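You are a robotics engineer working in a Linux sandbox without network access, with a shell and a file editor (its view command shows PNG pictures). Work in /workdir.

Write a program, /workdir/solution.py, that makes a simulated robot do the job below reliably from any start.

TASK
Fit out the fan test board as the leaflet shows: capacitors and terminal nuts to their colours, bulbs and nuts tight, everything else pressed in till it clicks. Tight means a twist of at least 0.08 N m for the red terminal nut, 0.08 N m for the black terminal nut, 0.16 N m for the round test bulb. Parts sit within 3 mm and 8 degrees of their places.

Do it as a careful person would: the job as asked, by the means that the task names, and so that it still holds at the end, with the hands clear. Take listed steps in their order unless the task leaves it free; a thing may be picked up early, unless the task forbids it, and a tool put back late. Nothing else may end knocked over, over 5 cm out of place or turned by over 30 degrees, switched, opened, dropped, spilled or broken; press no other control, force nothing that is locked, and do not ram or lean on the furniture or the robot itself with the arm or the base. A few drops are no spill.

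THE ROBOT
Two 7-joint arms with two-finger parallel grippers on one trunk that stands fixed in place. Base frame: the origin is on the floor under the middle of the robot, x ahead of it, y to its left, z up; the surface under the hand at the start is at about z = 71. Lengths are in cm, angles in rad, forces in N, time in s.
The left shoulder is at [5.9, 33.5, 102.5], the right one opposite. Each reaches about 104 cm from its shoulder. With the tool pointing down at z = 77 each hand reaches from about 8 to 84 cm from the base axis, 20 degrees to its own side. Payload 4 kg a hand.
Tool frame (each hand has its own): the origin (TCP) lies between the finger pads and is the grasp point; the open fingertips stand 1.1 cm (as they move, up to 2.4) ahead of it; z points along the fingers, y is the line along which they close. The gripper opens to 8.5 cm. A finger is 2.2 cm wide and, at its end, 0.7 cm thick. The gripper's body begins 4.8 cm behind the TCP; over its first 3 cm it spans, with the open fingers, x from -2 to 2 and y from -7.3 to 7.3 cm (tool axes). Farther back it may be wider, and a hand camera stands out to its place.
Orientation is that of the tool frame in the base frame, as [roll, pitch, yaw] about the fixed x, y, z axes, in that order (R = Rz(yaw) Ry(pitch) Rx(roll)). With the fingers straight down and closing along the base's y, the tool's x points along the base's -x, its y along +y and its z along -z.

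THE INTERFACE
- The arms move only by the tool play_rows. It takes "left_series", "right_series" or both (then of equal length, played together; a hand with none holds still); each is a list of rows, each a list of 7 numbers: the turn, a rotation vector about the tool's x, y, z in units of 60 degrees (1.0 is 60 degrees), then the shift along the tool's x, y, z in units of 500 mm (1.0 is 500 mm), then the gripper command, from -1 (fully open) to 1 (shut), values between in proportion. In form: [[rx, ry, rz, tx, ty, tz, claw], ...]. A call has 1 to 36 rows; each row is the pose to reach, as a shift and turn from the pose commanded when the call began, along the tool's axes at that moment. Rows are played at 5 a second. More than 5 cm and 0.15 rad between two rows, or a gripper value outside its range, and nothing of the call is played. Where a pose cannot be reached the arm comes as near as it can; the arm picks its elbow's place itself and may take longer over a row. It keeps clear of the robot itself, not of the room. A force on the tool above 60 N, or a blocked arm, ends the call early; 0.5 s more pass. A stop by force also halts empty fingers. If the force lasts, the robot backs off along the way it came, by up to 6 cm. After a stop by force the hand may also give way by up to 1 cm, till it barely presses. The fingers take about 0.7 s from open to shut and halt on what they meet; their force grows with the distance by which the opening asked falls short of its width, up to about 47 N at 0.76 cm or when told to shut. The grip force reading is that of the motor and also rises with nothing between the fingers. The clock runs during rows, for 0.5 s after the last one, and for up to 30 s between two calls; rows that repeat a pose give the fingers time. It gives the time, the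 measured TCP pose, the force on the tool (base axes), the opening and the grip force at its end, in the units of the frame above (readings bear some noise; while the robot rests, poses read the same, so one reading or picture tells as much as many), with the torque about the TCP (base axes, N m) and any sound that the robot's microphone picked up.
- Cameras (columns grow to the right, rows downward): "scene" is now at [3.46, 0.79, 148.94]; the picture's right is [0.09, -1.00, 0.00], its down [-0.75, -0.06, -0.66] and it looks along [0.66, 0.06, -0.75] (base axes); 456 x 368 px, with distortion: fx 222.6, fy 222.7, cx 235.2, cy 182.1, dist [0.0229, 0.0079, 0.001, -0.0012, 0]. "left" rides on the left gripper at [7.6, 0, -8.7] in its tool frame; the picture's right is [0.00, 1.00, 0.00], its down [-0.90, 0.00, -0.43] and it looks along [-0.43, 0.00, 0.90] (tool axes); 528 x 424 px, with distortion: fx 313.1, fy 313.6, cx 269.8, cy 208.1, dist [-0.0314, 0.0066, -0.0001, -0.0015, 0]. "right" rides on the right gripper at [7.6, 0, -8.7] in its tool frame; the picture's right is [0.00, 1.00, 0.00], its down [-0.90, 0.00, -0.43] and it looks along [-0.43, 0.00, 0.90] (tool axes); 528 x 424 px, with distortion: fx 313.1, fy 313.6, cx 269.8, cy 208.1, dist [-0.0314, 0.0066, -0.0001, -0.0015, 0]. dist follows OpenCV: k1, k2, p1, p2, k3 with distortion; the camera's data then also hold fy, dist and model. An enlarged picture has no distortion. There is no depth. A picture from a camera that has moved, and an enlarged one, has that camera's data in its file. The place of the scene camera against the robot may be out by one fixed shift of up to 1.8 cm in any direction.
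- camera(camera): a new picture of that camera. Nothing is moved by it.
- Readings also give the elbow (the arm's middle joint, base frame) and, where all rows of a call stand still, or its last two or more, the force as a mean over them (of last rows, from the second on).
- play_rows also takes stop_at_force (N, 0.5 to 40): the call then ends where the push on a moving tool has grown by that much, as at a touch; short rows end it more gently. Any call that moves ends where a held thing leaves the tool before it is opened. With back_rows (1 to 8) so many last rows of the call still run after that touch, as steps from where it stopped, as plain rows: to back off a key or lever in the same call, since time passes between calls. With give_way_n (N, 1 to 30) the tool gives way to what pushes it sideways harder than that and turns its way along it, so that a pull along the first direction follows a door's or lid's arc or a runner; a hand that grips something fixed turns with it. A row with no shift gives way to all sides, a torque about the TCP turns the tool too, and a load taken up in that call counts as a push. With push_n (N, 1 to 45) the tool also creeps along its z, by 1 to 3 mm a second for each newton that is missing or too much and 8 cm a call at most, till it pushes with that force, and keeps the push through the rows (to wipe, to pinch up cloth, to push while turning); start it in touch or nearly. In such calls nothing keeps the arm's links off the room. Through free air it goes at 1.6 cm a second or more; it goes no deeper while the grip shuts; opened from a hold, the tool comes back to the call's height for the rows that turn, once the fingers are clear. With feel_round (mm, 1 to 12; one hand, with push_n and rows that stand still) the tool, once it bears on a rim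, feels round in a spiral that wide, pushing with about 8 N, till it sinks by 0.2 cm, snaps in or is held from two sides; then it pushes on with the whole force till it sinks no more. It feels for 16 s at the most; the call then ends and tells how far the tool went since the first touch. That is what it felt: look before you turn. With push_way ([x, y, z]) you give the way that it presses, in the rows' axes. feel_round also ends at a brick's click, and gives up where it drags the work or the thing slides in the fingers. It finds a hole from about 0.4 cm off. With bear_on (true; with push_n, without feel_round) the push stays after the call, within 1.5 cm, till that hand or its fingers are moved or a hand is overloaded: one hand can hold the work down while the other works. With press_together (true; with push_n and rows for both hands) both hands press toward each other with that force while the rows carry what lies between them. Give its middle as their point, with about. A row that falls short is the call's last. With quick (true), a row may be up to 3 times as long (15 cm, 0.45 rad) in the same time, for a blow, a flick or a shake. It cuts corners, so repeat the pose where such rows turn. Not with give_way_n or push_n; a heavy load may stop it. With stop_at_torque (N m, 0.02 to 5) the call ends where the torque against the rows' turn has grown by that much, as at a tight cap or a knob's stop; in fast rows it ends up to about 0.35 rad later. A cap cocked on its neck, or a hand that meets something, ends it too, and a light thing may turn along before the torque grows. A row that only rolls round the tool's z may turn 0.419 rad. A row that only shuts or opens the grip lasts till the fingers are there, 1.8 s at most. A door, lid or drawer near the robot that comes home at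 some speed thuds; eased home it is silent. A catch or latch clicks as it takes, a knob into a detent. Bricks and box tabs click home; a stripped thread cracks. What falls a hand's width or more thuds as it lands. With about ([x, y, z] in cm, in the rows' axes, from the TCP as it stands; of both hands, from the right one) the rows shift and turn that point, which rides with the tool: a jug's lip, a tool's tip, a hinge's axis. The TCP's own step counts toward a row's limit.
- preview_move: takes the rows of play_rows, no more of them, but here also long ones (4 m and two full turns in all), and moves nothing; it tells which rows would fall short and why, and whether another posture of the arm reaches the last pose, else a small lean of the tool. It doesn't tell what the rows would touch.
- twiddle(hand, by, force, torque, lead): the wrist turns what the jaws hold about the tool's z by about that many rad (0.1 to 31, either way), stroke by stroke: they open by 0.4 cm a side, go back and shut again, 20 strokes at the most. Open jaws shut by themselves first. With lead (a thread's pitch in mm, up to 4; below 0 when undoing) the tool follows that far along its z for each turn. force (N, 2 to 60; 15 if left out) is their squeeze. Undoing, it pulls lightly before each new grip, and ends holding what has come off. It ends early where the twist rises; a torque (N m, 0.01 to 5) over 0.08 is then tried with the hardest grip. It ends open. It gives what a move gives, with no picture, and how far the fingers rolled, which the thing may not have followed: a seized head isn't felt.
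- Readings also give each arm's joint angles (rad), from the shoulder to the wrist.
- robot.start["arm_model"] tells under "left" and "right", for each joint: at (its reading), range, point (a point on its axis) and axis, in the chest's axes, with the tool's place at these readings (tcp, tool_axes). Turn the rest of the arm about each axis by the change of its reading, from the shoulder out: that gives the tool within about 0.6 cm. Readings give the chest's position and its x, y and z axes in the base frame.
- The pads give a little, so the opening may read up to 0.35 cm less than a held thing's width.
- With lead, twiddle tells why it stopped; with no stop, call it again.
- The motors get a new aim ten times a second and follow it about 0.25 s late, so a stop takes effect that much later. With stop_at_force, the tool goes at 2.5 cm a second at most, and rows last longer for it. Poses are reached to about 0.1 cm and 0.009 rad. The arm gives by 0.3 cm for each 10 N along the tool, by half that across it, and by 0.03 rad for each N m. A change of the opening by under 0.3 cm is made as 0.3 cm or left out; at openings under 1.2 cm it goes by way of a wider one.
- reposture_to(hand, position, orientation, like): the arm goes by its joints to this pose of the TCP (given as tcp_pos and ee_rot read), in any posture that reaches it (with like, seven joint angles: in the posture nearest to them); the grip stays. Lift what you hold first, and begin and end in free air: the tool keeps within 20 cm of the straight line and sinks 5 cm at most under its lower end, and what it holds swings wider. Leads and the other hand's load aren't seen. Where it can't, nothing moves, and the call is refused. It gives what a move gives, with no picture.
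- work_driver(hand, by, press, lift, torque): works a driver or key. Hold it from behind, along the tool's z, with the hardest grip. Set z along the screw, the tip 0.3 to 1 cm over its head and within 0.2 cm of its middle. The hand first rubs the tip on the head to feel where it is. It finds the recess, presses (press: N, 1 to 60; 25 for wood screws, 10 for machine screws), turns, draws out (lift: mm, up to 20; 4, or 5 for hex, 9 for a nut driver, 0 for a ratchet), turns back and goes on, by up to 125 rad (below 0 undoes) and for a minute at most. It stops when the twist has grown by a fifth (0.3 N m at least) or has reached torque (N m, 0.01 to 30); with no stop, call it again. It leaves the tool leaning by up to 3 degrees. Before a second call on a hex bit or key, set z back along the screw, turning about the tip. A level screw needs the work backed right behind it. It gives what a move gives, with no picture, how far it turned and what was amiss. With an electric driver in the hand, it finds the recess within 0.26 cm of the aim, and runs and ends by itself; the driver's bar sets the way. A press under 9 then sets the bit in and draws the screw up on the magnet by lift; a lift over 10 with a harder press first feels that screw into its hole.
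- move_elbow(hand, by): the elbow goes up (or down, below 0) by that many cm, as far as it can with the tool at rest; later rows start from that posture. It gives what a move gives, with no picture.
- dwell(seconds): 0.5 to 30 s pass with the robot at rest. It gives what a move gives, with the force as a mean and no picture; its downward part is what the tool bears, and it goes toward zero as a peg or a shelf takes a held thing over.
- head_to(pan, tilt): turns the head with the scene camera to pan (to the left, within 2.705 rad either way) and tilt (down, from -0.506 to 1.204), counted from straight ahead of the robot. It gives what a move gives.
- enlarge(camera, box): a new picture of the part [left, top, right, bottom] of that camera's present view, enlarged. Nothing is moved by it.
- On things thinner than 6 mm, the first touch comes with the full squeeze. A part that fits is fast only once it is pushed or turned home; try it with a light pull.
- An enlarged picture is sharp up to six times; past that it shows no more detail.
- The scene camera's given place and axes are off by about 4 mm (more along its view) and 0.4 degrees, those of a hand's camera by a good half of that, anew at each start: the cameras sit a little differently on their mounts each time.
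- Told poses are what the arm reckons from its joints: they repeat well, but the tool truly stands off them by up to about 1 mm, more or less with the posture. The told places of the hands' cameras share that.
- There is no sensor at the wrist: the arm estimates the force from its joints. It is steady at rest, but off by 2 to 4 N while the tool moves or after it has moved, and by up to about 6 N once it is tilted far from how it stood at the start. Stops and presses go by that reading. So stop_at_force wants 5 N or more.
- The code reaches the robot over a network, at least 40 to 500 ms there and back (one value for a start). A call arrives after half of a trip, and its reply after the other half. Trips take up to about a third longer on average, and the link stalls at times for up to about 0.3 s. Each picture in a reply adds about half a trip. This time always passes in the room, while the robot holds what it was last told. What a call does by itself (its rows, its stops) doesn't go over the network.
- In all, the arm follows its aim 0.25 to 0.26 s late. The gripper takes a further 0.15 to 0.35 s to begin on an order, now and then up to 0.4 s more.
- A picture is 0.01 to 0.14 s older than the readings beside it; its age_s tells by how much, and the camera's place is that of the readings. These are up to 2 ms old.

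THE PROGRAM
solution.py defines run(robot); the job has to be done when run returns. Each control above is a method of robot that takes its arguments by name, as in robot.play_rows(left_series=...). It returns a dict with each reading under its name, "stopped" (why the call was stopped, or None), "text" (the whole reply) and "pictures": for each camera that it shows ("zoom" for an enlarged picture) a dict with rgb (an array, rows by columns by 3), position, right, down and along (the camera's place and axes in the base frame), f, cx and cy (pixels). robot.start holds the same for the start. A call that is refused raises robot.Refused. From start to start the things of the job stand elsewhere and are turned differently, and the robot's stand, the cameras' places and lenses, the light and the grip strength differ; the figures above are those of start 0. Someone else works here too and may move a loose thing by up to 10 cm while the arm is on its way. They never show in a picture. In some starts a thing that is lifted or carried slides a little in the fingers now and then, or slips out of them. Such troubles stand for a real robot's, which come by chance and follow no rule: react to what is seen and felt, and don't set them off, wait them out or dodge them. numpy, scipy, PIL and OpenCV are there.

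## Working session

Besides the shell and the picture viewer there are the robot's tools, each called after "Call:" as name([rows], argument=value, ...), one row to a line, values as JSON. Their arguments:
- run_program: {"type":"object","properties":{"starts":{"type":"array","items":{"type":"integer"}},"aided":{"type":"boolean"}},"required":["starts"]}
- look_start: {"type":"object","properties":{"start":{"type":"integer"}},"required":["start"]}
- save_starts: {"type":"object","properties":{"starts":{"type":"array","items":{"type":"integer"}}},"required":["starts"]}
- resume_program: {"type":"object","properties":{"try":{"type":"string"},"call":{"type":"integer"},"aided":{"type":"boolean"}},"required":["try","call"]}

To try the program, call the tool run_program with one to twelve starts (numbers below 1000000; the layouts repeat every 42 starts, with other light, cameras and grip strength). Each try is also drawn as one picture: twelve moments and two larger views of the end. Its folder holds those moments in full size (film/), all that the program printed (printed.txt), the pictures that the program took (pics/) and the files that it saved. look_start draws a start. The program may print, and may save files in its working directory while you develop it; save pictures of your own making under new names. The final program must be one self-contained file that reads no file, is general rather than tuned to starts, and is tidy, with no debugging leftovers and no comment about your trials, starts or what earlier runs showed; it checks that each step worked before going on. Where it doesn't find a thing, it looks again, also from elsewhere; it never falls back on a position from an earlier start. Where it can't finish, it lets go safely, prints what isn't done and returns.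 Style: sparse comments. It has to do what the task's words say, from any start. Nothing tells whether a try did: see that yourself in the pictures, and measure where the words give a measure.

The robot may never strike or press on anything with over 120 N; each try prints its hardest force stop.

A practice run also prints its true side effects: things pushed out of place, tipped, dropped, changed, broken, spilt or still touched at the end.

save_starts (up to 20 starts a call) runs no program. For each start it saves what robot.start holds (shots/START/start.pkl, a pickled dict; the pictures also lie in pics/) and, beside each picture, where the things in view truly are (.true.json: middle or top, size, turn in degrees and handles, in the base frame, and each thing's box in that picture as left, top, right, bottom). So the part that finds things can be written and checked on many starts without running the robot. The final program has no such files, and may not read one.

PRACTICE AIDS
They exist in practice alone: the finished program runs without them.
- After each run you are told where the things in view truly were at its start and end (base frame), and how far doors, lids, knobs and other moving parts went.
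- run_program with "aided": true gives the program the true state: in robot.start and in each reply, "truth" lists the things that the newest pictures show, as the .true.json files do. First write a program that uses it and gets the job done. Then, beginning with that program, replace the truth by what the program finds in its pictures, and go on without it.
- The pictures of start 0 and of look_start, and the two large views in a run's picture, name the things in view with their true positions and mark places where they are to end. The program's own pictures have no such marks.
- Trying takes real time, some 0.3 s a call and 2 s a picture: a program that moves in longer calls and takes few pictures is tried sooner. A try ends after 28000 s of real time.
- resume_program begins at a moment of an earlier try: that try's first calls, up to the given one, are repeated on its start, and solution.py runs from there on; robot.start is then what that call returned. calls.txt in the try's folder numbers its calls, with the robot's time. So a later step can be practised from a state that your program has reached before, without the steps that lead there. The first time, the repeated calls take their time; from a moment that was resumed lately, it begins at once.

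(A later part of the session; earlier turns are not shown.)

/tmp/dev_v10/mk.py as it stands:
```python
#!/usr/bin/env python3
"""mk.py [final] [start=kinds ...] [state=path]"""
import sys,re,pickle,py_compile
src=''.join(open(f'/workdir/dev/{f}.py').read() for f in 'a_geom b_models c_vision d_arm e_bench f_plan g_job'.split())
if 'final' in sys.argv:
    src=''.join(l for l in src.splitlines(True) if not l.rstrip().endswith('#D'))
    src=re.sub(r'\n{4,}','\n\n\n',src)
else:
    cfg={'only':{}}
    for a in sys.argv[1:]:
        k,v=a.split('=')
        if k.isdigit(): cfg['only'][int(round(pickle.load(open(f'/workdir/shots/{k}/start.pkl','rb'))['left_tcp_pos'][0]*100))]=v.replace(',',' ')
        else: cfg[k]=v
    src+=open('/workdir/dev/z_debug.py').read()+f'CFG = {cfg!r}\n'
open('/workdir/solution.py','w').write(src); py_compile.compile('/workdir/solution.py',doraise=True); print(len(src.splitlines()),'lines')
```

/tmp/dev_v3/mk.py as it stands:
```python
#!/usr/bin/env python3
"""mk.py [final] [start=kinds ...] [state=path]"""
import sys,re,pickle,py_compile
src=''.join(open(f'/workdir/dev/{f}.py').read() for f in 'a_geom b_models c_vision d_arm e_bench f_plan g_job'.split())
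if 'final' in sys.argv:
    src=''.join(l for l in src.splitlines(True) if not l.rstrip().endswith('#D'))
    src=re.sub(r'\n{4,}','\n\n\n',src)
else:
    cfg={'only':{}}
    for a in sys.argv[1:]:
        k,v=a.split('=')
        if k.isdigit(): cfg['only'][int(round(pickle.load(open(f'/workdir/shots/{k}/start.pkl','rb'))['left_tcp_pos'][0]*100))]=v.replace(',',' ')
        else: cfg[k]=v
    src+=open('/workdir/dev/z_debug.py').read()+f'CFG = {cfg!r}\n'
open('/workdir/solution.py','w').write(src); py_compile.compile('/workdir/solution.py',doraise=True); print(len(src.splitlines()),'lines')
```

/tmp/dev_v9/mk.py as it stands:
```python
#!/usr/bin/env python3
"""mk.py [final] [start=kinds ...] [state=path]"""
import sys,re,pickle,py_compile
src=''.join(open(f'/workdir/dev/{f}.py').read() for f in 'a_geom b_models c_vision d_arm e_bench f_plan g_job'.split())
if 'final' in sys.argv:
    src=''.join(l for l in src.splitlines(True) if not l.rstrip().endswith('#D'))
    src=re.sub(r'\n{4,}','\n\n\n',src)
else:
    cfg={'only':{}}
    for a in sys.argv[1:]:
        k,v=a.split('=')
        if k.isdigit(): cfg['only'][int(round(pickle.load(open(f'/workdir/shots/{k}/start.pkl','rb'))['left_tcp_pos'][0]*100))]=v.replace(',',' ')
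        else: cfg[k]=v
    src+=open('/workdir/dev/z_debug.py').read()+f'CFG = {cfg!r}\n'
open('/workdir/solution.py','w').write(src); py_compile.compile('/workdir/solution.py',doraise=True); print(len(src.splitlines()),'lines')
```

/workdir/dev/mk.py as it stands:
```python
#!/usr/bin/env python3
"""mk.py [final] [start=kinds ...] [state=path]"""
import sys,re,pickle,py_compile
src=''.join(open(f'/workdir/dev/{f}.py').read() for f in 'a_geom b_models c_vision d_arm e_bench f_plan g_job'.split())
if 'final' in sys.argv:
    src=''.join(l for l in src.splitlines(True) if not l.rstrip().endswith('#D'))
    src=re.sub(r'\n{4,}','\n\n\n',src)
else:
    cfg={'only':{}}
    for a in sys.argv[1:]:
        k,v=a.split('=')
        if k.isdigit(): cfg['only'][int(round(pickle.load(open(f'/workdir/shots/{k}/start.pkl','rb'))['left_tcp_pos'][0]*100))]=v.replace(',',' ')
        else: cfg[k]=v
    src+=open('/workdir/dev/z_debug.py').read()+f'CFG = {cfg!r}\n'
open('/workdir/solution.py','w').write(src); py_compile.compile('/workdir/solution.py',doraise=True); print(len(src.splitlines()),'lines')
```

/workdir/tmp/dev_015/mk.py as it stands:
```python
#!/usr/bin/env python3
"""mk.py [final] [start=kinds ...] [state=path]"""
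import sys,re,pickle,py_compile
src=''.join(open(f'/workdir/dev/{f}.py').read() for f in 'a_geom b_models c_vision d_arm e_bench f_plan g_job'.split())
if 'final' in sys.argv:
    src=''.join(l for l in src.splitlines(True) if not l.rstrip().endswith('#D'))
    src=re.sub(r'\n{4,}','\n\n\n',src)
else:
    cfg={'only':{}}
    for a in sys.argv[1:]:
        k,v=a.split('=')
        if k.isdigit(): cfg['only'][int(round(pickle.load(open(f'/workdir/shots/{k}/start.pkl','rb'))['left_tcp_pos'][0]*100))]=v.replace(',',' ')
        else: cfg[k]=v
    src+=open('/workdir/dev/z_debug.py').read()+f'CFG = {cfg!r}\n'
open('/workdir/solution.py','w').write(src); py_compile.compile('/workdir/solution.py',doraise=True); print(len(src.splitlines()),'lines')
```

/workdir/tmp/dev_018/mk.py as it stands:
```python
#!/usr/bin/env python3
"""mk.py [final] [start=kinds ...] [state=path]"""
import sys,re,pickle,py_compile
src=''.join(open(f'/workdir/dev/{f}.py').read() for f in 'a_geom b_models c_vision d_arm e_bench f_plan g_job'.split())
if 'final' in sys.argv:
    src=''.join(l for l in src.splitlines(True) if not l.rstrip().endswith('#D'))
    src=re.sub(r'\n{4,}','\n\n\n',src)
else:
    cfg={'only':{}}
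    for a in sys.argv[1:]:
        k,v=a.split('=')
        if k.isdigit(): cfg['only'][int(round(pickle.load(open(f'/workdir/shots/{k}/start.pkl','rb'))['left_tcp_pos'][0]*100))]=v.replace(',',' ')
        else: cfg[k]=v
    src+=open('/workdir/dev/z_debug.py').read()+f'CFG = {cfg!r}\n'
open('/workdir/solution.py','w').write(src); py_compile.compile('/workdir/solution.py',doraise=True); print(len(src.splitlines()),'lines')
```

```bash
cd /workdir && grep -h -A2 "TOUCH" runs/0[23][02369]_*/log.txt | grep -v "^--\|went since" | awk '/TOUCH/{h=($4=="capacitor"||$4=="nut")?$5:$4; f=0; if(h>0.3){s=$3" "h; f=1}; next} f{print s,"->",$2,$3; f=0}' | sort | tr '\n' ';'
```

```text
bulb 0.31 -> FELT 0.28;bulb 0.31 -> FELT 0.37;fuse 0.32 -> FELT -0.35;fuse 0.35 -> FELT -0.44;fuse 0.35 -> FELT 0.37;fuse 0.36 -> FELT 0.33;fuse 0.38 -> FELT 0.38;fuse 0.39 -> FELT -0.24;fuse 0.4 -> FELT 0.37;fuse 0.4 -> FELT 0.41;fuse 0.41 -> FELT 0.42;fuse 0.41 -> FELT 0.42;fuse 0.42 -> FELT -0.2;fuse 0.42 -> FELT 0.47;fuse 0.43 -> FELT 0.4;fuse 0.44 -> FELT -0.15;fuse 0.44 -> FELT -0.24;fuse 0.44 -> FELT 0.39;fuse 0.47 -> FELT 0.46;fuse 0.48 -> FELT 0.45;fuse 0.53 -> FELT -0.02;fuse 0.6 -> FELT 0.5;fuse 0.61 -> FELT 0.62;fuse 0.64 -> FELT 0.59;link 0.39 -> FELT -0.61;regulator 1.31 -> FELT 0.26;
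```

```bash
cd /workdir && python3 dev/mk.py final && python3 tmp/lint.py; cp solution.py /tmp/final_v11.py; python3 dev/mk.py && rm -rf /tmp/dev_v11 && cp -r dev /tmp/dev_v11
```

```text
2559 lines
undefined []
2695 lines
```

Call:
run_program(starts=[133,147,149,150,151,153,154,155,156,157,190,196])

```text
start 133: the program ran to its end; ended at 2288 s after 1141 calls; force stops 0; side effects: none; picture: runs/031_start133/film.png
truly, at the start (base frame, cm): fan test board middle [55.5, -11.0, 74.7], turned -90.0 degrees; white rocker module middle [47.7, -30.6, 72.9], turned 174.0 degrees; white rocker module middle [55.2, -30.8, 72.9], turned 44.0 degrees; white rocker module middle [47.6, -49.0, 72.9], turned -74.0 degrees; white rocker module middle [40.5, -53.8, 72.9], turned -87.0 degrees; cream regulator module middle [43.6, -43.1, 73.7], turned -76.0 degrees; black regulator knob middle [37.1, -20.3, 71.9], turned -172.0 degrees; red neon lens middle [54.3, -36.5, 72.6], turned 110.0 degrees; white test capacitor middle [61.6, -40.4, 73.0], turned -154.0 degrees; yellow test capacitor middle [70.3, -35.4, 72.2], turned -1.0 degrees; blue test capacitor middle [71.1, -46.8, 72.2], turned -105.0 degrees; green test capacitor middle [58.3, -51.1, 73.0], turned -36.0 degrees; porcelain fuse carrier middle [44.0, 28.6, 72.9], turned -60.0 degrees; porcelain fuse carrier middle [43.3, 10.8, 72.8], turned -105.0 degrees; porcelain fuse carrier middle [50.4, 12.4, 73.7], turned -86.0 degrees; black shorting link middle [37.1, 17.7, 72.5], turned -154.0 degrees
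truly, at the end (base frame, cm): fan test board middle [55.3, -10.9, 74.7], turned -91.0 degrees; white rocker module middle [55.1, -24.2, 76.0], turned -91.0 degrees; white rocker module middle [55.3, -11.3, 76.0], turned -90.0 degrees; white rocker module middle [55.1, -19.9, 76.0], turned -91.0 degrees; white rocker module middle [55.2, -15.6, 76.0], turned -91.0 degrees; cream regulator module middle [55.4, 0.3, 76.3], turned 89.0 degrees; black regulator knob middle [55.4, 0.3, 78.0], turned 51.0 degrees; red neon lens middle [55.3, -5.9, 75.9], turned -5.0 degrees; white test capacitor middle [62.5, -11.4, 77.9], turned -87.0 degrees; yellow test capacitor middle [62.4, -15.7, 77.9], turned -45.0 degrees; blue test capacitor middle [62.3, -20.0, 77.9], turned 57.0 degrees; green test capacitor middle [62.3, -24.2, 77.9], turned -12.0 degrees; porcelain fuse carrier middle [48.3, 2.2, 77.7], turned 89.0 degrees; porcelain fuse carrier middle [48.2, -2.0, 77.7], turned -91.0 degrees; porcelain fuse carrier middle [48.2, -6.2, 77.7], turned 89.0 degrees; black shorting link middle [48.1, -11.1, 76.3], turned 89.0 degrees

start 147: the program ran to its end; ended at 2201 s after 943 calls; force stops 0; side effects: none; picture: runs/031_start147/film.png
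truly, at the start (base frame, cm): fan test board middle [65.5, 4.0, 74.7], turned -90.0 degrees; white rocker module middle [61.2, -17.2, 73.3], turned -90.0 degrees; white rocker module middle [62.5, -23.8, 72.9], turned 178.0 degrees; white rocker module middle [58.7, -28.0, 72.9], turned 170.0 degrees; white rocker module middle [50.9, -38.4, 72.9], turned -113.0 degrees; cream regulator module middle [51.0, -14.6, 73.7], turned 97.0 degrees; black regulator knob middle [48.3, -8.5, 71.9], turned 19.0 degrees; red neon lens middle [46.8, -30.8, 72.6], turned 47.0 degrees; white test capacitor middle [78.3, -27.6, 72.2], turned -130.0 degrees; yellow test capacitor middle [77.8, -16.5, 72.2], turned -145.0 degrees; blue test capacitor middle [69.6, -29.1, 73.0], turned -42.0 degrees; green test capacitor middle [68.5, -16.2, 73.0], turned -91.0 degrees; porcelain fuse carrier middle [56.5, 41.2, 73.0], turned -179.0 degrees; porcelain fuse carrier middle [46.8, 31.4, 72.8], turned -52.0 degrees; porcelain fuse carrier middle [48.4, 40.0, 72.8], turned -54.0 degrees; black shorting link middle [51.2, 44.0, 73.6], turned -88.0 degrees
truly, at the end (base frame, cm): fan test board middle [65.3, 4.0, 74.7], turned -90.0 degrees; white rocker module middle [65.3, 3.6, 76.0], turned -91.0 degrees; white rocker module middle [65.2, -5.0, 76.0], turned -90.0 degrees; white rocker module middle [65.3, -0.7, 76.0], turned -91.0 degrees; white rocker module middle [65.2, -9.3, 76.0], turned -90.0 degrees; cream regulator module middle [65.4, 15.2, 76.3], turned 89.0 degrees; black regulator knob middle [65.4, 15.2, 78.0], turned 49.0 degrees; red neon lens middle [65.4, 9.0, 75.9], turned -109.0 degrees; white test capacitor middle [72.5, 3.5, 77.9], turned 1.0 degrees;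 yellow test capacitor middle [72.5, -0.8, 77.9], turned 169.0 degrees; blue test capacitor middle [72.4, -5.1, 77.9], turned -80.0 degrees; green test capacitor middle [72.4, -9.4, 77.9], turned 97.0 degrees; porcelain fuse carrier middle [58.3, 17.1, 77.7], turned 90.0 degrees; porcelain fuse carrier middle [58.2, 8.7, 77.7], turned 90.0 degrees; porcelain fuse carrier middle [58.2, 12.9, 77.6], turned -90.0 degrees; black shorting link middle [58.1, 3.7, 76.3], turned 90.0 degrees

start 149: the program ran to its end; ended at 1965 s after 911 calls; force stops 0; side effects: none; picture: runs/031_start149/film.png
truly, at the start (base frame, cm): fan test board middle [65.5, 9.0, 74.7], turned -90.0 degrees; white rocker module middle [64.2, -18.7, 72.9], turned 78.0 degrees; white rocker module middle [55.2, -28.2, 72.9], turned -178.0 degrees; white rocker module middle [57.6, -14.1, 72.9], turned 52.0 degrees; white rocker module middle [60.0, -35.3, 72.6], turned -90.0 degrees; cream regulator module middle [49.9, -7.6, 73.5], turned -151.0 degrees; black regulator knob middle [50.4, -23.8, 72.7], turned 76.0 degrees; red neon lens middle [60.4, -25.6, 72.6], turned 49.0 degrees; white test capacitor middle [67.4, -27.2, 73.0], turned 83.0 degrees; yellow test capacitor middle [75.2, -11.2, 72.2], turned 11.0 degrees; blue test capacitor middle [76.6, -22.5, 72.2], turned -43.0 degrees; green test capacitor middle [84.7, -21.6, 72.2], turned -99.0 degrees; porcelain fuse carrier middle [56.3, 49.1, 72.9], turned 110.0 degrees; porcelain fuse carrier middle [59.7, 39.5, 73.7], turned -90.0 degrees; porcelain fuse carrier middle [48.7, 28.0, 72.8], turned 176.0 degrees; black shorting link middle [47.0, 35.1, 72.5], turned -177.0 degrees
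truly, at the end (base frame, cm): fan test board middle [65.5, 8.9, 74.7], turned -90.0 degrees; white rocker module middle [65.5, 4.2, 76.0], turned -90.0 degrees; white rocker module middle [65.5, -0.1, 76.0], turned -90.0 degrees; white rocker module middle [65.5, 8.5, 76.0], turned 90.0 degrees; white rocker module middle [65.5, -4.4, 76.0], turned 89.0 degrees; cream regulator module middle [65.6, 20.1, 76.3], turned -90.0 degrees; black regulator knob middle [65.6, 20.1, 78.0], turned 30.0 degrees; red neon lens middle [65.5, 13.9, 75.9], turned -34.0 degrees; white test capacitor middle [72.7, 8.5, 77.9], turned 32.0 degrees; yellow test capacitor middle [72.7, 4.2, 77.9], turned -45.0 degrees; blue test capacitor middle [72.7, -0.1, 77.9], turned 171.0 degrees; green test capacitor middle [72.6, -4.4, 78.0], turned 136.0 degrees; porcelain fuse carrier middle [58.4, 21.9, 77.7], turned -90.0 degrees; porcelain fuse carrier middle [58.4, 13.5, 77.7], turned -90.0 degrees; porcelain fuse carrier middle [58.4, 17.7, 77.7], turned -90.0 degrees; black shorting link middle [58.3, 8.5, 76.3], turned 90.0 degrees

start 150: the program ran to its end; ended at 2034 s after 968 calls; force stops 0; side effects: none; picture: runs/031_start150/film.png
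truly, at the start (base frame, cm): fan test board middle [55.5, -6.0, 74.7], turned -90.0 degrees; white rocker module middle [42.5, -35.6, 72.9], turned -163.0 degrees; white rocker module middle [37.1, -44.5, 72.9], turned 147.0 degrees; white rocker module middle [37.7, -35.9, 72.9], turned -28.0 degrees; white rocker module middle [48.5, -47.9, 72.9], turned -75.0 degrees; cream regulator module middle [38.1, -27.2, 73.7], turned 168.0 degrees; black regulator knob middle [38.3, -16.9, 71.9], turned 133.0 degrees; red neon lens middle [51.8, -42.2, 72.6], turned -113.0 degrees; white test capacitor middle [69.6, -46.7, 72.2], turned -45.0 degrees; yellow test capacitor middle [61.8, -45.8, 73.0], turned -15.0 degrees; blue test capacitor middle [57.1, -38.7, 73.0], turned -146.0 degrees; green test capacitor middle [71.1, -25.0, 72.2], turned 29.0 degrees; porcelain fuse carrier middle [43.0, 22.0, 72.8], turned 36.0 degrees; porcelain fuse carrier middle [40.2, 12.9, 72.8], turned -31.0 degrees; porcelain fuse carrier middle [47.9, 16.1, 72.8], turned -177.0 degrees; black shorting link middle [46.6, 34.0, 72.5], turned -110.0 degrees
truly, at the end (base frame, cm): fan test board middle [55.4, -6.0, 74.7], turned -90.0 degrees; white rocker module middle [55.4, -6.4, 76.0], turned 90.0 degrees; white rocker module middle [55.4, -19.3, 76.0], turned 90.0 degrees; white rocker module middle [55.4, -15.0, 76.0], turned 90.0 degrees; white rocker module middle [55.4, -10.7, 76.0], turned -90.0 degrees; cream regulator module middle [55.4, 5.2, 76.3], turned -90.0 degrees; black regulator knob middle [55.4, 5.2, 78.0], turned -29.0 degrees; red neon lens middle [55.4, -1.0, 75.9], turned -27.0 degrees; white test capacitor middle [62.6, -6.4, 77.9], turned 144.0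 degrees; yellow test capacitor middle [62.6, -10.7, 77.9], turned 60.0 degrees; blue test capacitor middle [62.6, -15.0, 77.9], turned 9.0 degrees; green test capacitor middle [62.6, -19.3, 77.9], turned -44.0 degrees; porcelain fuse carrier middle [48.3, 2.8, 77.7], turned 90.0 degrees; porcelain fuse carrier middle [48.3, -1.4, 77.7], turned 90.0 degrees; porcelain fuse carrier middle [48.3, 7.0, 77.7], turned -90.0 degrees; black shorting link middle [48.2, -10.7, 76.3], turned 89.0 degrees

start 151: the program ran to its end; ended at 2127 s after 1001 calls; force stops 0; side effects: none; picture: runs/031_start151/film.png
truly, at the start (base frame, cm): fan test board middle [65.5, -6.0, 74.7], turned -90.0 degrees; white rocker module middle [50.4, -18.1, 72.1], turned -121.0 degrees; white rocker module middle [46.3, -34.8, 72.9], turned -176.0 degrees; white rocker module middle [56.9, -38.5, 72.9], turned -122.0 degrees; white rocker module middle [57.7, -48.4, 72.9], turned -117.0 degrees; cream regulator module middle [52.3, -30.5, 73.7], turned 72.0 degrees; black regulator knob middle [47.8, -44.0, 72.7], turned -44.0 degrees; red neon lens middle [58.2, -43.4, 72.6], turned 100.0 degrees; white test capacitor middle [80.3, -44.1, 72.2], turned 95.0 degrees; yellow test capacitor middle [77.6, -26.2, 72.2], turned 38.0 degrees; blue test capacitor middle [75.2, -35.1, 72.2], turned -165.0 degrees; green test capacitor middle [68.1, -35.3, 73.0], turned 129.0 degrees; porcelain fuse carrier middle [53.1, 30.2, 72.9], turned 83.0 degrees; porcelain fuse carrier middle [59.7, 24.5, 73.7], turned -90.0 degrees; porcelain fuse carrier middle [59.7, 16.5, 73.7], turned -90.0 degrees; black shorting link middle [51.2, 34.0, 73.6], turned -90.0 degrees
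truly, at the end (base frame, cm): fan test board middle [65.3, -6.0, 74.7], turned -90.0 degrees; white rocker module middle [65.3, -6.4, 76.0], turned 90.0 degrees; white rocker module middle [65.3, -19.3, 76.0], turned -90.0 degrees; white rocker module middle [65.3, -10.7, 76.0], turned 90.0 degrees; white rocker module middle [65.3, -15.0, 76.0], turned -90.0 degrees; cream regulator module middle [65.4, 5.2, 76.3], turned 89.0 degrees; black regulator knob middle [65.4, 5.2, 78.0], turned 28.0 degrees; red neon lens middle [65.4, -1.0, 75.9], turned 1.0 degrees; white test capacitor middle [72.5, -6.4, 77.9], turned -136.0 degrees; yellow test capacitor middle [72.5, -10.7, 77.9], turned -131.0 degrees; blue test capacitor middle [72.5, -15.0, 77.9], turned 29.0 degrees; green test capacitor middle [72.5, -19.3, 77.9], turned 19.0 degrees; porcelain fuse carrier middle [58.2, 7.1, 77.7], turned 90.0 degrees; porcelain fuse carrier middle [58.2, 2.9, 77.7], turned -90.0 degrees; porcelain fuse carrier middle [58.2, -1.3, 77.7], turned -90.0 degrees; black shorting link middle [58.1, -6.3, 76.3], turned 89.0 degrees

start 153: the program ran to its end; ended at 1913 s after 913 calls; force stops 0; side effects: none; picture: runs/031_start153/film.png
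truly, at the start (base frame, cm): fan test board middle [55.5, 4.0, 74.7], turned -90.0 degrees; white rocker module middle [48.1, -15.8, 72.9], turned -176.0 degrees; white rocker module middle [46.0, -29.6, 72.9], turned 22.0 degrees; white rocker module middle [37.8, -5.9, 72.1], turned 149.0 degrees; white rocker module middle [36.1, -11.6, 72.5], turned 117.0 degrees; cream regulator module middle [47.0, -22.5, 73.7], turned 109.0 degrees; black regulator knob middle [38.2, -26.1, 72.7], turned -36.0 degrees; red neon lens middle [53.6, -30.6, 72.6], turned -112.0 degrees; white test capacitor middle [70.7, -17.3, 72.2], turned 131.0 degrees; yellow test capacitor middle [64.8, -17.9, 72.2], turned -80.0 degrees; blue test capacitor middle [65.5, -27.7, 72.2], turned -12.0 degrees; green test capacitor middle [58.9, -27.6, 73.0], turned -152.0 degrees; porcelain fuse carrier middle [52.2, 43.1, 73.7], turned -91.0 degrees; porcelain fuse carrier middle [52.1, 35.1, 73.7], turned -91.0 degrees; porcelain fuse carrier middle [40.6, 18.4, 72.0], turned -60.0 degrees; black shorting link middle [47.7, 44.1, 72.5], turned -15.0 degrees
truly, at the end (base frame, cm): fan test board middle [55.6, 4.0, 74.7], turned -90.0 degrees; white rocker module middle [55.6, -0.7, 76.0], turned 90.0 degrees; white rocker module middle [55.6, 3.6, 76.0], turned -90.0 degrees; white rocker module middle [55.6, -5.0, 76.0], turned 90.0 degrees; white rocker module middle [55.6, -9.3, 76.0], turned 90.0 degrees; cream regulator module middle [55.5, 15.2, 76.3], turned 90.0 degrees; black regulator knob middle [55.5, 15.2, 78.0], turned -141.0 degrees; red neon lens middle [55.5, 9.0, 75.9], turned 61.0 degrees; white test capacitor middle [62.8, 3.6, 78.0], turned -59.0 degrees;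 yellow test capacitor middle [62.8, -0.7, 77.9], turned 45.0 degrees; blue test capacitor middle [62.8, -5.0, 77.9], turned -152.0 degrees; green test capacitor middle [62.8, -9.3, 77.9], turned 170.0 degrees; porcelain fuse carrier middle [48.4, 12.8, 77.7], turned 90.0 degrees; porcelain fuse carrier middle [48.4, 8.6, 77.7], turned -90.0 degrees; porcelain fuse carrier middle [48.4, 17.0, 77.7], turned 90.0 degrees; black shorting link middle [48.4, 3.6, 76.3], turned 90.0 degrees

start 154: the program ran to its end; ended at 2232 s after 927 calls; force stops 0; side effects: none; picture: runs/031_start154/film.png
truly, at the start (base frame, cm): fan test board middle [55.5, -11.0, 74.7], turned -90.0 degrees; white rocker module middle [51.2, -32.2, 73.3], turned -90.0 degrees; white rocker module middle [48.2, -39.1, 72.9], turned -162.0 degrees; white rocker module middle [54.8, -46.4, 72.9], turned -180.0 degrees; white rocker module middle [35.9, -44.4, 72.9], turned 177.0 degrees; cream regulator module middle [38.6, -35.2, 73.7], turned 12.0 degrees; black regulator knob middle [39.4, -20.3, 71.9], turned 174.0 degrees; red neon lens middle [44.0, -40.5, 72.6], turned -56.0 degrees; white test capacitor middle [60.1, -34.7, 73.0], turned -30.0 degrees; yellow test capacitor middle [65.6, -50.0, 72.2], turned 167.0 degrees; blue test capacitor middle [66.5, -38.3, 72.2], turned -112.0 degrees; green test capacitor middle [68.7, -35.6, 72.2], turned 84.0 degrees; porcelain fuse carrier middle [49.7, 27.5, 73.7], turned -90.0 degrees; porcelain fuse carrier middle [36.9, 5.4, 72.5], turned -109.0 degrees; porcelain fuse carrier middle [45.5, 14.9, 72.8], turned 10.0 degrees; black shorting link middle [37.1, 29.0, 72.5], turned 171.0 degrees
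truly, at the end (base frame, cm): fan test board middle [55.3, -10.9, 74.7], turned -91.0 degrees; white rocker module middle [55.3, -11.3, 76.0], turned 89.0 degrees; white rocker module middle [55.2, -19.9, 76.0], turned -90.0 degrees; white rocker module middle [55.3, -15.6, 76.0], turned 90.0 degrees; white rocker module middle [55.2, -24.2, 76.0], turned -90.0 degrees; cream regulator module middle [55.4, 0.3, 76.3], turned 90.0 degrees; black regulator knob middle [55.4, 0.3, 78.0], turned -171.0 degrees; red neon lens middle [55.4, -5.9, 75.9], turned -71.0 degrees; white test capacitor middle [62.5, -11.3, 77.9], turned -69.0 degrees; yellow test capacitor middle [62.5, -15.6, 77.9], turned -60.0 degrees; blue test capacitor middle [62.4, -19.9, 77.9], turned -130.0 degrees; green test capacitor middle [62.4, -24.2, 77.9], turned -7.0 degrees; porcelain fuse carrier middle [48.1, -6.2, 77.7], turned -91.0 degrees; porcelain fuse carrier middle [48.2, -2.0, 77.7], turned 89.0 degrees; porcelain fuse carrier middle [48.3, 2.2, 77.6], turned -91.0 degrees; black shorting link middle [48.1, -15.5, 76.3], turned 91.0 degrees

start 155: the program ran to its end; ended at 1806 s after 890 calls; force stops 0; side effects: none; picture: runs/031_start155/film.png
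truly, at the start (base frame, cm): fan test board middle [60.5, -11.0, 74.7], turned -90.0 degrees; white rocker module middle [56.2, -32.2, 73.3], turned -90.0 degrees; white rocker module middle [56.2, -38.4, 73.3], turned -90.0 degrees; white rocker module middle [46.7, -43.2, 72.9], turned -155.0 degrees; white rocker module middle [47.1, -55.5, 72.4], turned -93.0 degrees; cream regulator module middle [48.5, -37.4, 73.7], turned -91.0 degrees; black regulator knob middle [52.9, -48.9, 72.7], turned 170.0 degrees; red neon lens middle [46.3, -27.6, 71.8], turned 168.0 degrees; white test capacitor middle [80.1, -40.2, 72.2], turned 72.0 degrees; yellow test capacitor middle [74.3, -41.6, 72.2], turned 113.0 degrees; blue test capacitor middle [70.2, -40.1, 72.2], turned -6.0 degrees; green test capacitor middle [75.8, -30.3, 72.2], turned -144.0 degrees; porcelain fuse carrier middle [53.6, 26.0, 72.8], turned 17.0 degrees; porcelain fuse carrier middle [55.9, 21.5, 73.7], turned -88.0 degrees; porcelain fuse carrier middle [53.6, 16.4, 72.8], turned 35.0 degrees; black shorting link middle [43.7, 29.4, 72.5], turned -169.0 degrees
truly, at the end (base frame, cm): fan test board middle [60.3, -10.9, 74.7], turned -91.0 degrees; white rocker module middle [60.3, -11.3, 76.0], turned -91.0 degrees; white rocker module middle [60.3, -15.6, 76.0], turned 89.0 degrees; white rocker module middle [60.2, -24.2, 76.0], turned 88.0 degrees; white rocker module middle [60.2, -19.9, 76.0], turned -90.0 degrees; cream regulator module middle [60.5, 0.3, 76.3], turned 89.0 degrees; black regulator knob middle [60.5, 0.3, 78.0], turned -102.0 degrees; red neon lens middle [60.4, -5.9, 75.9], turned 33.0 degrees; white test capacitor middle [67.5, -11.4, 77.9], turned -45.0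 degrees; yellow test capacitor middle [67.5, -15.7, 77.9], turned -34.0 degrees; blue test capacitor middle [67.4, -20.0, 77.9], turned -52.0 degrees; green test capacitor middle [67.4, -24.3, 77.9], turned -60.0 degrees; porcelain fuse carrier middle [53.2, -2.0, 77.7], turned 89.0 degrees; porcelain fuse carrier middle [53.2, -6.2, 77.7], turned -91.0 degrees; porcelain fuse carrier middle [53.3, 2.2, 77.7], turned 89.0 degrees; black shorting link middle [53.1, -15.5, 76.3], turned 90.0 degrees

start 156: the program ran to its end; ended at 1991 s after 894 calls; force stops 0; side effects: none; picture: runs/031_start156/film.png
truly, at the start (base frame, cm): fan test board middle [60.5, 9.0, 74.7], turned -90.0 degrees; white rocker module middle [43.8, -18.6, 72.9], turned -95.0 degrees; white rocker module middle [55.6, -28.7, 72.9], turned -169.0 degrees; white rocker module middle [51.5, -26.7, 72.9], turned -177.0 degrees; white rocker module middle [54.3, -35.7, 72.6], turned -90.0 degrees; cream regulator module middle [44.8, -1.0, 72.9], turned -110.0 degrees; black regulator knob middle [45.3, -6.8, 71.9], turned 0.0 degrees; red neon lens middle [47.1, -13.7, 72.6], turned -60.0 degrees; white test capacitor middle [62.4, -23.2, 73.0], turned -152.0 degrees; yellow test capacitor middle [75.5, -10.0, 72.2], turned 25.0 degrees; blue test capacitor middle [63.9, -17.0, 73.0], turned 82.0 degrees; green test capacitor middle [73.5, -19.7, 72.2], turned 2.0 degrees; porcelain fuse carrier middle [57.5, 48.0, 73.7], turned -89.0 degrees; porcelain fuse carrier middle [44.8, 35.8, 72.8], turned 28.0 degrees; porcelain fuse carrier middle [57.7, 32.0, 73.7], turned -89.0 degrees; black shorting link middle [51.8, 48.3, 72.5], turned 153.0 degrees
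truly, at the end (base frame, cm): fan test board middle [60.4, 9.1, 74.7], turned -90.0 degrees; white rocker module middle [60.4, 4.4, 76.0], turned -90.0 degrees; white rocker module middle [60.4, 8.7, 76.0], turned -90.0 degrees; white rocker module middle [60.4, 0.1, 76.0], turned -90.0 degrees; white rocker module middle [60.4, -4.2, 76.0], turned -90.0 degrees; cream regulator module middle [60.4, 20.3, 76.3], turned -90.0 degrees; black regulator knob middle [60.4, 20.3, 78.0], turned -48.0 degrees; red neon lens middle [60.4, 14.1, 75.9], turned -169.0 degrees; white test capacitor middle [67.6, 8.6, 77.9], turned 48.0 degrees; yellow test capacitor middle [67.6, 4.3, 77.9], turned -44.0 degrees; blue test capacitor middle [67.6, 0.0, 77.9], turned -42.0 degrees; green test capacitor middle [67.5, -4.3, 77.9], turned -33.0 degrees; porcelain fuse carrier middle [53.3, 17.9, 77.6], turned -90.0 degrees; porcelain fuse carrier middle [53.2, 22.1, 77.7], turned 90.0 degrees; porcelain fuse carrier middle [53.2, 13.7, 77.6], turned -90.0 degrees; black shorting link middle [53.2, 4.4, 76.3], turned -91.0 degrees

start 157: the program ran to its end; ended at 1913 s after 911 calls; force stops 0; side effects: none; picture: runs/031_start157/film.png
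truly, at the start (base frame, cm): fan test board middle [65.5, 9.0, 74.7], turned -90.0 degrees; white rocker module middle [49.1, -3.9, 72.1], turned 56.0 degrees; white rocker module middle [57.2, -23.6, 72.9], turned 46.0 degrees; white rocker module middle [62.7, -23.8, 72.9], turned -118.0 degrees; white rocker module middle [45.0, -21.7, 72.7], turned -180.0 degrees; cream regulator module middle [48.5, -15.0, 73.7], turned 172.0 degrees; black regulator knob middle [48.0, -27.2, 72.7], turned -108.0 degrees; red neon lens middle [57.1, -13.0, 72.6], turned -174.0 degrees; white test capacitor middle [68.4, -29.4, 73.0], turned 151.0 degrees; yellow test capacitor middle [83.5, -26.1, 72.2], turned 125.0 degrees; blue test capacitor middle [79.3, -17.0, 72.2], turned 157.0 degrees; green test capacitor middle [71.3, -22.1, 73.0], turned 156.0 degrees; porcelain fuse carrier middle [56.5, 49.4, 72.9], turned -165.0 degrees; porcelain fuse carrier middle [57.4, 40.9, 72.8], turned 154.0 degrees; porcelain fuse carrier middle [61.4, 32.4, 73.7], turned -87.0 degrees; black shorting link middle [51.9, 49.3, 73.6], turned -87.0 degrees
truly, at the end (base frame, cm): fan test board middle [65.5, 8.9, 74.7], turned -90.0 degrees; white rocker module middle [65.5, 4.2, 76.0], turned -90.0 degrees; white rocker module middle [65.5, 8.5, 76.0], turned 90.0 degrees; white rocker module middle [65.5, -4.4, 76.0], turned 90.0 degrees; white rocker module middle [65.5, -0.1, 76.0], turned 90.0 degrees; cream regulator module middle [65.6, 20.1, 76.3], turned -90.0 degrees; black regulator knob middle [65.6, 20.1, 78.0], turned 177.0 degrees; red neon lens middle [65.6, 13.9, 75.9], turned -87.0 degrees; white test capacitor middle [72.7, 8.5, 77.9], turned 12.0 degrees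; yellow test capacitor middle [72.7, 4.2, 77.9], turned 38.0 degrees; blue test capacitor middle [72.7, -0.1, 77.9], turned -62.0 degrees; green test capacitor middle [72.7, -4.4, 77.9], turned 33.0 degrees; porcelain fuse carrier middle [58.4, 22.0, 77.7], turned 90.0 degrees; porcelain fuse carrier middle [58.4, 17.8, 77.7], turned 90.0 degrees; porcelain fuse carrier middle [58.4, 13.6, 77.7], turned 90.0 degrees; black shorting link middle [58.3, 8.6, 76.3], turned 90.0 degrees

start 190: the program ran to its end; ended at 1983 s after 927 calls; force stops 0; side effects: none; picture: runs/031_start190/film.png
truly, at the start (base frame, cm): fan test board middle [60.5, -6.0, 74.7], turned -90.0 degrees; white rocker module middle [60.2, -29.2, 72.9], turned 2.0 degrees; white rocker module middle [50.6, -43.3, 72.9], turned 29.0 degrees; white rocker module middle [43.4, -19.3, 72.1], turned 92.0 degrees; white rocker module middle [41.1, -46.1, 72.9], turned -179.0 degrees; cream regulator module middle [42.2, -33.4, 73.7], turned 123.0 degrees; black regulator knob middle [54.2, -36.3, 72.7], turned -60.0 degrees; red neon lens middle [60.8, -34.2, 72.6], turned -11.0 degrees; white test capacitor middle [69.3, -38.7, 72.6], turned -50.0 degrees; yellow test capacitor middle [71.6, -32.3, 72.2], turned -175.0 degrees; blue test capacitor middle [70.8, -44.6, 72.2], turned 37.0 degrees; green test capacitor middle [64.9, -24.7, 73.0], turned -3.0 degrees; porcelain fuse carrier middle [56.9, 33.0, 73.7], turned -91.0 degrees; porcelain fuse carrier middle [49.6, 21.2, 72.8], turned 173.0 degrees; porcelain fuse carrier middle [44.9, 9.4, 72.0], turned -150.0 degrees; black shorting link middle [44.1, 31.8, 72.5], turned 141.0 degrees
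truly, at the end (base frame, cm): fan test board middle [60.4, -6.0, 74.7], turned -90.0 degrees; white rocker module middle [60.4, -15.0, 76.0], turned -91.0 degrees; white rocker module middle [60.4, -6.4, 76.0], turned 91.0 degrees; white rocker module middle [60.4, -10.7, 76.0], turned 90.0 degrees; white rocker module middle [60.4, -19.3, 76.0], turned 90.0 degrees; cream regulator module middle [60.4, 5.2, 76.3], turned 89.0 degrees; black regulator knob middle [60.4, 5.2, 78.0], turned -135.0 degrees; red neon lens middle [60.4, -1.0, 75.9], turned -116.0 degrees; white test capacitor middle [67.6, -6.4, 77.9], turned -82.0 degrees; yellow test capacitor middle [67.6, -10.7, 77.9], turned 45.0 degrees; blue test capacitor middle [67.6, -15.0, 78.0], turned -43.0 degrees; green test capacitor middle [67.6, -19.3, 77.9], turned -131.0 degrees; porcelain fuse carrier middle [53.2, -1.4, 77.7], turned -90.0 degrees; porcelain fuse carrier middle [53.2, 2.8, 77.6], turned -90.0 degrees; porcelain fuse carrier middle [53.2, 7.0, 77.7], turned -90.0 degrees; black shorting link middle [53.2, -10.7, 76.3], turned -90.0 degrees

start 196: the program ran to its end; ended at 2089 s after 903 calls; force stops 0; side effects: none; picture: runs/031_start196/film.png
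truly, at the start (base frame, cm): fan test board middle [55.5, -11.0, 74.7], turned -90.0 degrees; white rocker module middle [51.2, -32.2, 73.3], turned -90.0 degrees; white rocker module middle [48.2, -39.1, 72.9], turned -162.0 degrees; white rocker module middle [54.8, -46.4, 72.9], turned -180.0 degrees; white rocker module middle [35.9, -44.4, 72.9], turned 177.0 degrees; cream regulator module middle [38.6, -35.2, 73.7], turned 12.0 degrees; black regulator knob middle [39.4, -20.3, 71.9], turned 174.0 degrees; red neon lens middle [44.0, -40.5, 72.6], turned -56.0 degrees; white test capacitor middle [60.1, -34.7, 73.0], turned -30.0 degrees; yellow test capacitor middle [65.6, -50.0, 72.2], turned 167.0 degrees; blue test capacitor middle [66.5, -38.3, 72.2], turned -112.0 degrees; green test capacitor middle [68.7, -35.6, 72.2], turned 84.0 degrees; porcelain fuse carrier middle [49.7, 27.5, 73.7], turned -90.0 degrees; porcelain fuse carrier middle [36.9, 5.4, 72.5], turned -109.0 degrees; porcelain fuse carrier middle [45.5, 14.9, 72.8], turned 10.0 degrees; black shorting link middle [37.1, 29.0, 72.5], turned 171.0 degrees
truly, at the end (base frame, cm): fan test board middle [55.5, -11.0, 74.7], turned -90.0 degrees; white rocker module middle [55.5, -11.4, 76.0], turned -90.0 degrees; white rocker module middle [55.5, -15.7, 76.0], turned 90.0 degrees; white rocker module middle [55.5, -20.0, 76.0], turned -90.0 degrees; white rocker module middle [55.5, -24.3, 76.0], turned -90.0 degrees; cream regulator module middle [55.5, 0.2, 76.3], turned -90.0 degrees; black regulator knob middle [55.5, 0.2, 78.0], turned 40.0 degrees; red neon lens middle [55.5, -6.0, 75.9], turned 76.0 degrees; white test capacitor middle [62.7, -11.4, 78.0], turned -70.0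 degrees; yellow test capacitor middle [62.7, -15.7, 77.9], turned -58.0 degrees; blue test capacitor middle [62.7, -20.0, 77.9], turned -127.0 degrees; green test capacitor middle [62.7, -24.3, 77.9], turned -20.0 degrees; porcelain fuse carrier middle [48.3, -6.4, 77.7], turned -90.0 degrees; porcelain fuse carrier middle [48.3, 2.0, 77.6], turned 90.0 degrees; porcelain fuse carrier middle [48.3, -2.2, 77.7], turned 90.0 degrees; black shorting link middle [48.3, -15.7, 76.3], turned 89.0 degrees
```

```bash
cd /workdir; for r in runs/031_*; do echo == $r; grep -E "SETBACK|Not done|Traceback" $r/log.txt | cut -c1-130; grep SCREWED $r/log.txt | awk '{printf "%s/%s ", $(NF-1), $NF}'; echo; done
```

```text
== runs/031_start133
  563.7 SETBACK the lens slipped
  741.2 SETBACK the lens does not stand as it should
 1026.4 SETBACK the left hand missed the blue capacitor
 1065.6 SETBACK the left hand missed the blue capacitor
 1084.4 SETBACK the blue capacitor slipped
 1126.1 SETBACK the blue capacitor slipped
 1627.8 SETBACK the red nut is not where it was
39.97/True 42.14/True 17.29/True 17.04/True 
== runs/031_start147
39.04/True 41.69/True 18.77/True 18.66/True 
== runs/031_start149
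  449.2 SETBACK the knob is not where it was
38.13/True 40.52/True 18.48/True 18.13/True 
== runs/031_start150
  588.3 SETBACK the white capacitor is not where it was
38.66/True 38.06/True 18.27/True 17.23/True 
== runs/031_start151
  356.8 SETBACK the rocker slipped
  543.2 SETBACK the regulator slipped
41.34/True 40.03/True 18.35/True 18.3/True 
== runs/031_start153
40.86/True 42.23/True 17.54/True 17.35/True 
== runs/031_start154
 1059.2 SETBACK the fingers missed the fuse
39.99/True 42.14/True 17.15/True 17.77/True 
== runs/031_start155
41.01/True 42.22/True 17.81/True 18.27/True 
== runs/031_start156
 1129.8 SETBACK the link slipped
37.57/True 40.24/True 18.04/True 17.16/True 
== runs/031_start157
  203.6 SETBACK the rocker is not where it was
  605.1 SETBACK the white capacitor slipped
37.97/True 40.47/True 17.96/True 18.27/True 
== runs/031_start190
38.68/True 38.08/True 18.37/True 18.09/True 
== runs/031_start196
40.0/True 38.86/True 17.21/True 17.23/True 
```

```bash
cd /workdir; ls; ls dev; wc -l dev/*.py; cat dev/mk.py; cat tmp/lint.py
```

```text
__pycache__
data
dev
pics
runs
shots
solution.py
start0
tmp
a_geom.py
b_models.py
c_vision.py
d_arm.py
ds.py
e_bench.py
f_plan.py
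g_job.py
lg.sh
lib.py
measure.py
mini.py
mk.py
mk.sh
mont.py
off.py
ortho.py
z_debug.py
zm.py
   279 dev/a_geom.py
   185 dev/b_models.py
   361 dev/c_vision.py
   279 dev/d_arm.py
     7 dev/ds.py
   274 dev/e_bench.py
   539 dev/f_plan.py
   705 dev/g_job.py
    38 dev/lib.py
    84 dev/measure.py
    47 dev/mini.py
    15 dev/mk.py
    14 dev/mont.py
    18 dev/off.py
    13 dev/ortho.py
    72 dev/z_debug.py
    10 dev/zm.py
  2940 total
#!/usr/bin/env python3
"""mk.py [final] [start=kinds ...] [state=path]"""
import sys,re,pickle,py_compile
src=''.join(open(f'/workdir/dev/{f}.py').read() for f in 'a_geom b_models c_vision d_arm e_bench f_plan g_job'.split())
if 'final' in sys.argv:
    src=''.join(l for l in src.splitlines(True) if not l.rstrip().endswith('#D'))
    src=re.sub(r'\n{4,}','\n\n\n',src)
else:
    cfg={'only':{}}
    for a in sys.argv[1:]:
        k,v=a.split('=')
        if k.isdigit(): cfg['only'][int(round(pickle.load(open(f'/workdir/shots/{k}/start.pkl','rb'))['left_tcp_pos'][0]*100))]=v.replace(',',' ')
        else: cfg[k]=v
    src+=open('/workdir/dev/z_debug.py').read()+f'CFG = {cfg!r}\n'
open('/workdir/solution.py','w').write(src); py_compile.compile('/workdir/solution.py',doraise=True); print(len(src.splitlines()),'lines')
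import ast,collections,re
src=open('/workdir/solution.py').read(); tree=ast.parse(src)
loads=collections.Counter(n.id for n in ast.walk(tree) if isinstance(n,ast.Name) and isinstance(n.ctx,ast.Load))
attrs=collections.Counter(n.attr for n in ast.walk(tree) if isinstance(n,ast.Attribute) and isinstance(n.ctx,ast.Load))
for n in ast.walk(tree):
    if isinstance(n,(ast.FunctionDef,ast.ClassDef)) and not loads[n.name] and not attrs[n.name] and not n.name.startswith('__'): print('unused def',n.name)
    if isinstance(n,ast.Attribute) and isinstance(n.ctx,ast.Store) and not attrs[n.attr]: print('unused attr',n.attr,n.lineno)
    if isinstance(n,ast.FunctionDef):
        L={m.id for m in ast.walk(n) if isinstance(m,ast.Name) and isinstance(m.ctx,ast.Load)}
        for m in ast.walk(n):
            if isinstance(m,ast.Name) and isinstance(m.ctx,ast.Store) and m.id not in L and m.id!='_': print('unused local',n.name,m.id,m.lineno)
        for a in n.args.args:
            if a.arg not in L and a.arg!='self': print('unused arg',n.name,a.arg)
for n in tree.body:
    if isinstance(n,ast.Assign):
        for m in ast.walk(n):
            if isinstance(m,ast.Name) and isinstance(m.ctx,ast.Store) and not loads[m.id]: print('unused global',m.id)
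import builtins
defined={m.id for m in ast.walk(tree) if isinstance(m,ast.Name) and isinstance(m.ctx,ast.Store)}|{n.name for n in ast.walk(tree) if isinstance(n,(ast.FunctionDef,ast.ClassDef))}|{a.arg for a in ast.walk(tree) if isinstance(a,ast.arg)}|{(a.asname or a.name) for a in ast.walk(tree) if isinstance(a,ast.alias)}|{h.name for h in ast.walk(tree) if isinstance(h,ast.ExceptHandler)}
print('undefined',[k for k in loads if k not in defined and not hasattr(builtins,k)])
for k,l in enumerate(src.splitlines(),1):
    if len(l)>120: print(k,len(l),l.strip())
```

```bash
cd /workdir; python3 dev/mk.py final && python3 tmp/lint.py; cmp solution.py /tmp/final_v11.py && echo same; grep -nE "open\(|imwrite|pickle|#D|truth|start[0-9]|import " solution.py; echo; grep -nE "#" solution.py | cut -c1-170
```

```text
2559 lines
undefined []
same
2:import contextlib
3:import functools
4:import itertools
5:import operator
7:import cv2
8:import numpy as np
9:from scipy.spatial import ConvexHull
10:from scipy.spatial.transform import Rotation

16:# Log ratios red to green and green to blue, their spreads, and the range of brightness.
27:# ---------------------------------------------------------------- poses
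103:# ---------------------------------------------------------------- shapes
281:# ---------------------------------------------------------------- the things of the job
466:# ---------------------------------------------------------------- vision
820:# ---------------------------------------------------------------- arms
1018:        if self.part:  # away from the table's edges, in case the part slips
1095:# ---------------------------------------------------------------- what stands where
1282:    if kind.name.startswith("white"):  # the metal end can glare, so a bright end proves little
1312:# Per reason for doubt: the margin by which a slid pose has to fit better (0: none is sought), what a turn in the
1313:# fingers costs for each rad, and how many degrees it may come to.
1343:        slid = sagged if rank(sagged) + 2 > rank(slid) else slid  # sinking under its weight is the likelier
1360:# ---------------------------------------------------------------- grasps and routes
1452:# Per pair of faces: closing axis, width, height of their middle, half extents, least share under the pads, flaw.
1625:        if family == "bulb":  # the camera has to see the base past the globe
1899:# ---------------------------------------------------------------- the job
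1901:# Per side, from the bench's middle: where the camera stands, what it looks at, and how the hand is turned.
1958:    # ------------------------------------------------------------ finding things
1981:        self.bench.leaflet = moved(leaflet if score > 0.2 else behind, -EX)  # a little nearer, to be safe
2090:    # ------------------------------------------------------------ moving parts
2216:    # ------------------------------------------------------------ fitting parts
2249:            if 0.33 < self.height(arm, job) < 0.75:  # the rim was met early
2323:            if globe:  # the socket holds the foot, so the bulb stands straight once its globe is over the middle
2358:        arm.play(swivel(arm.T, (bench.board @ job.seat)[:3, 3], (last - first) / 2))  # winds the wrist the right way
2411:    # ------------------------------------------------------------ the order of work
```

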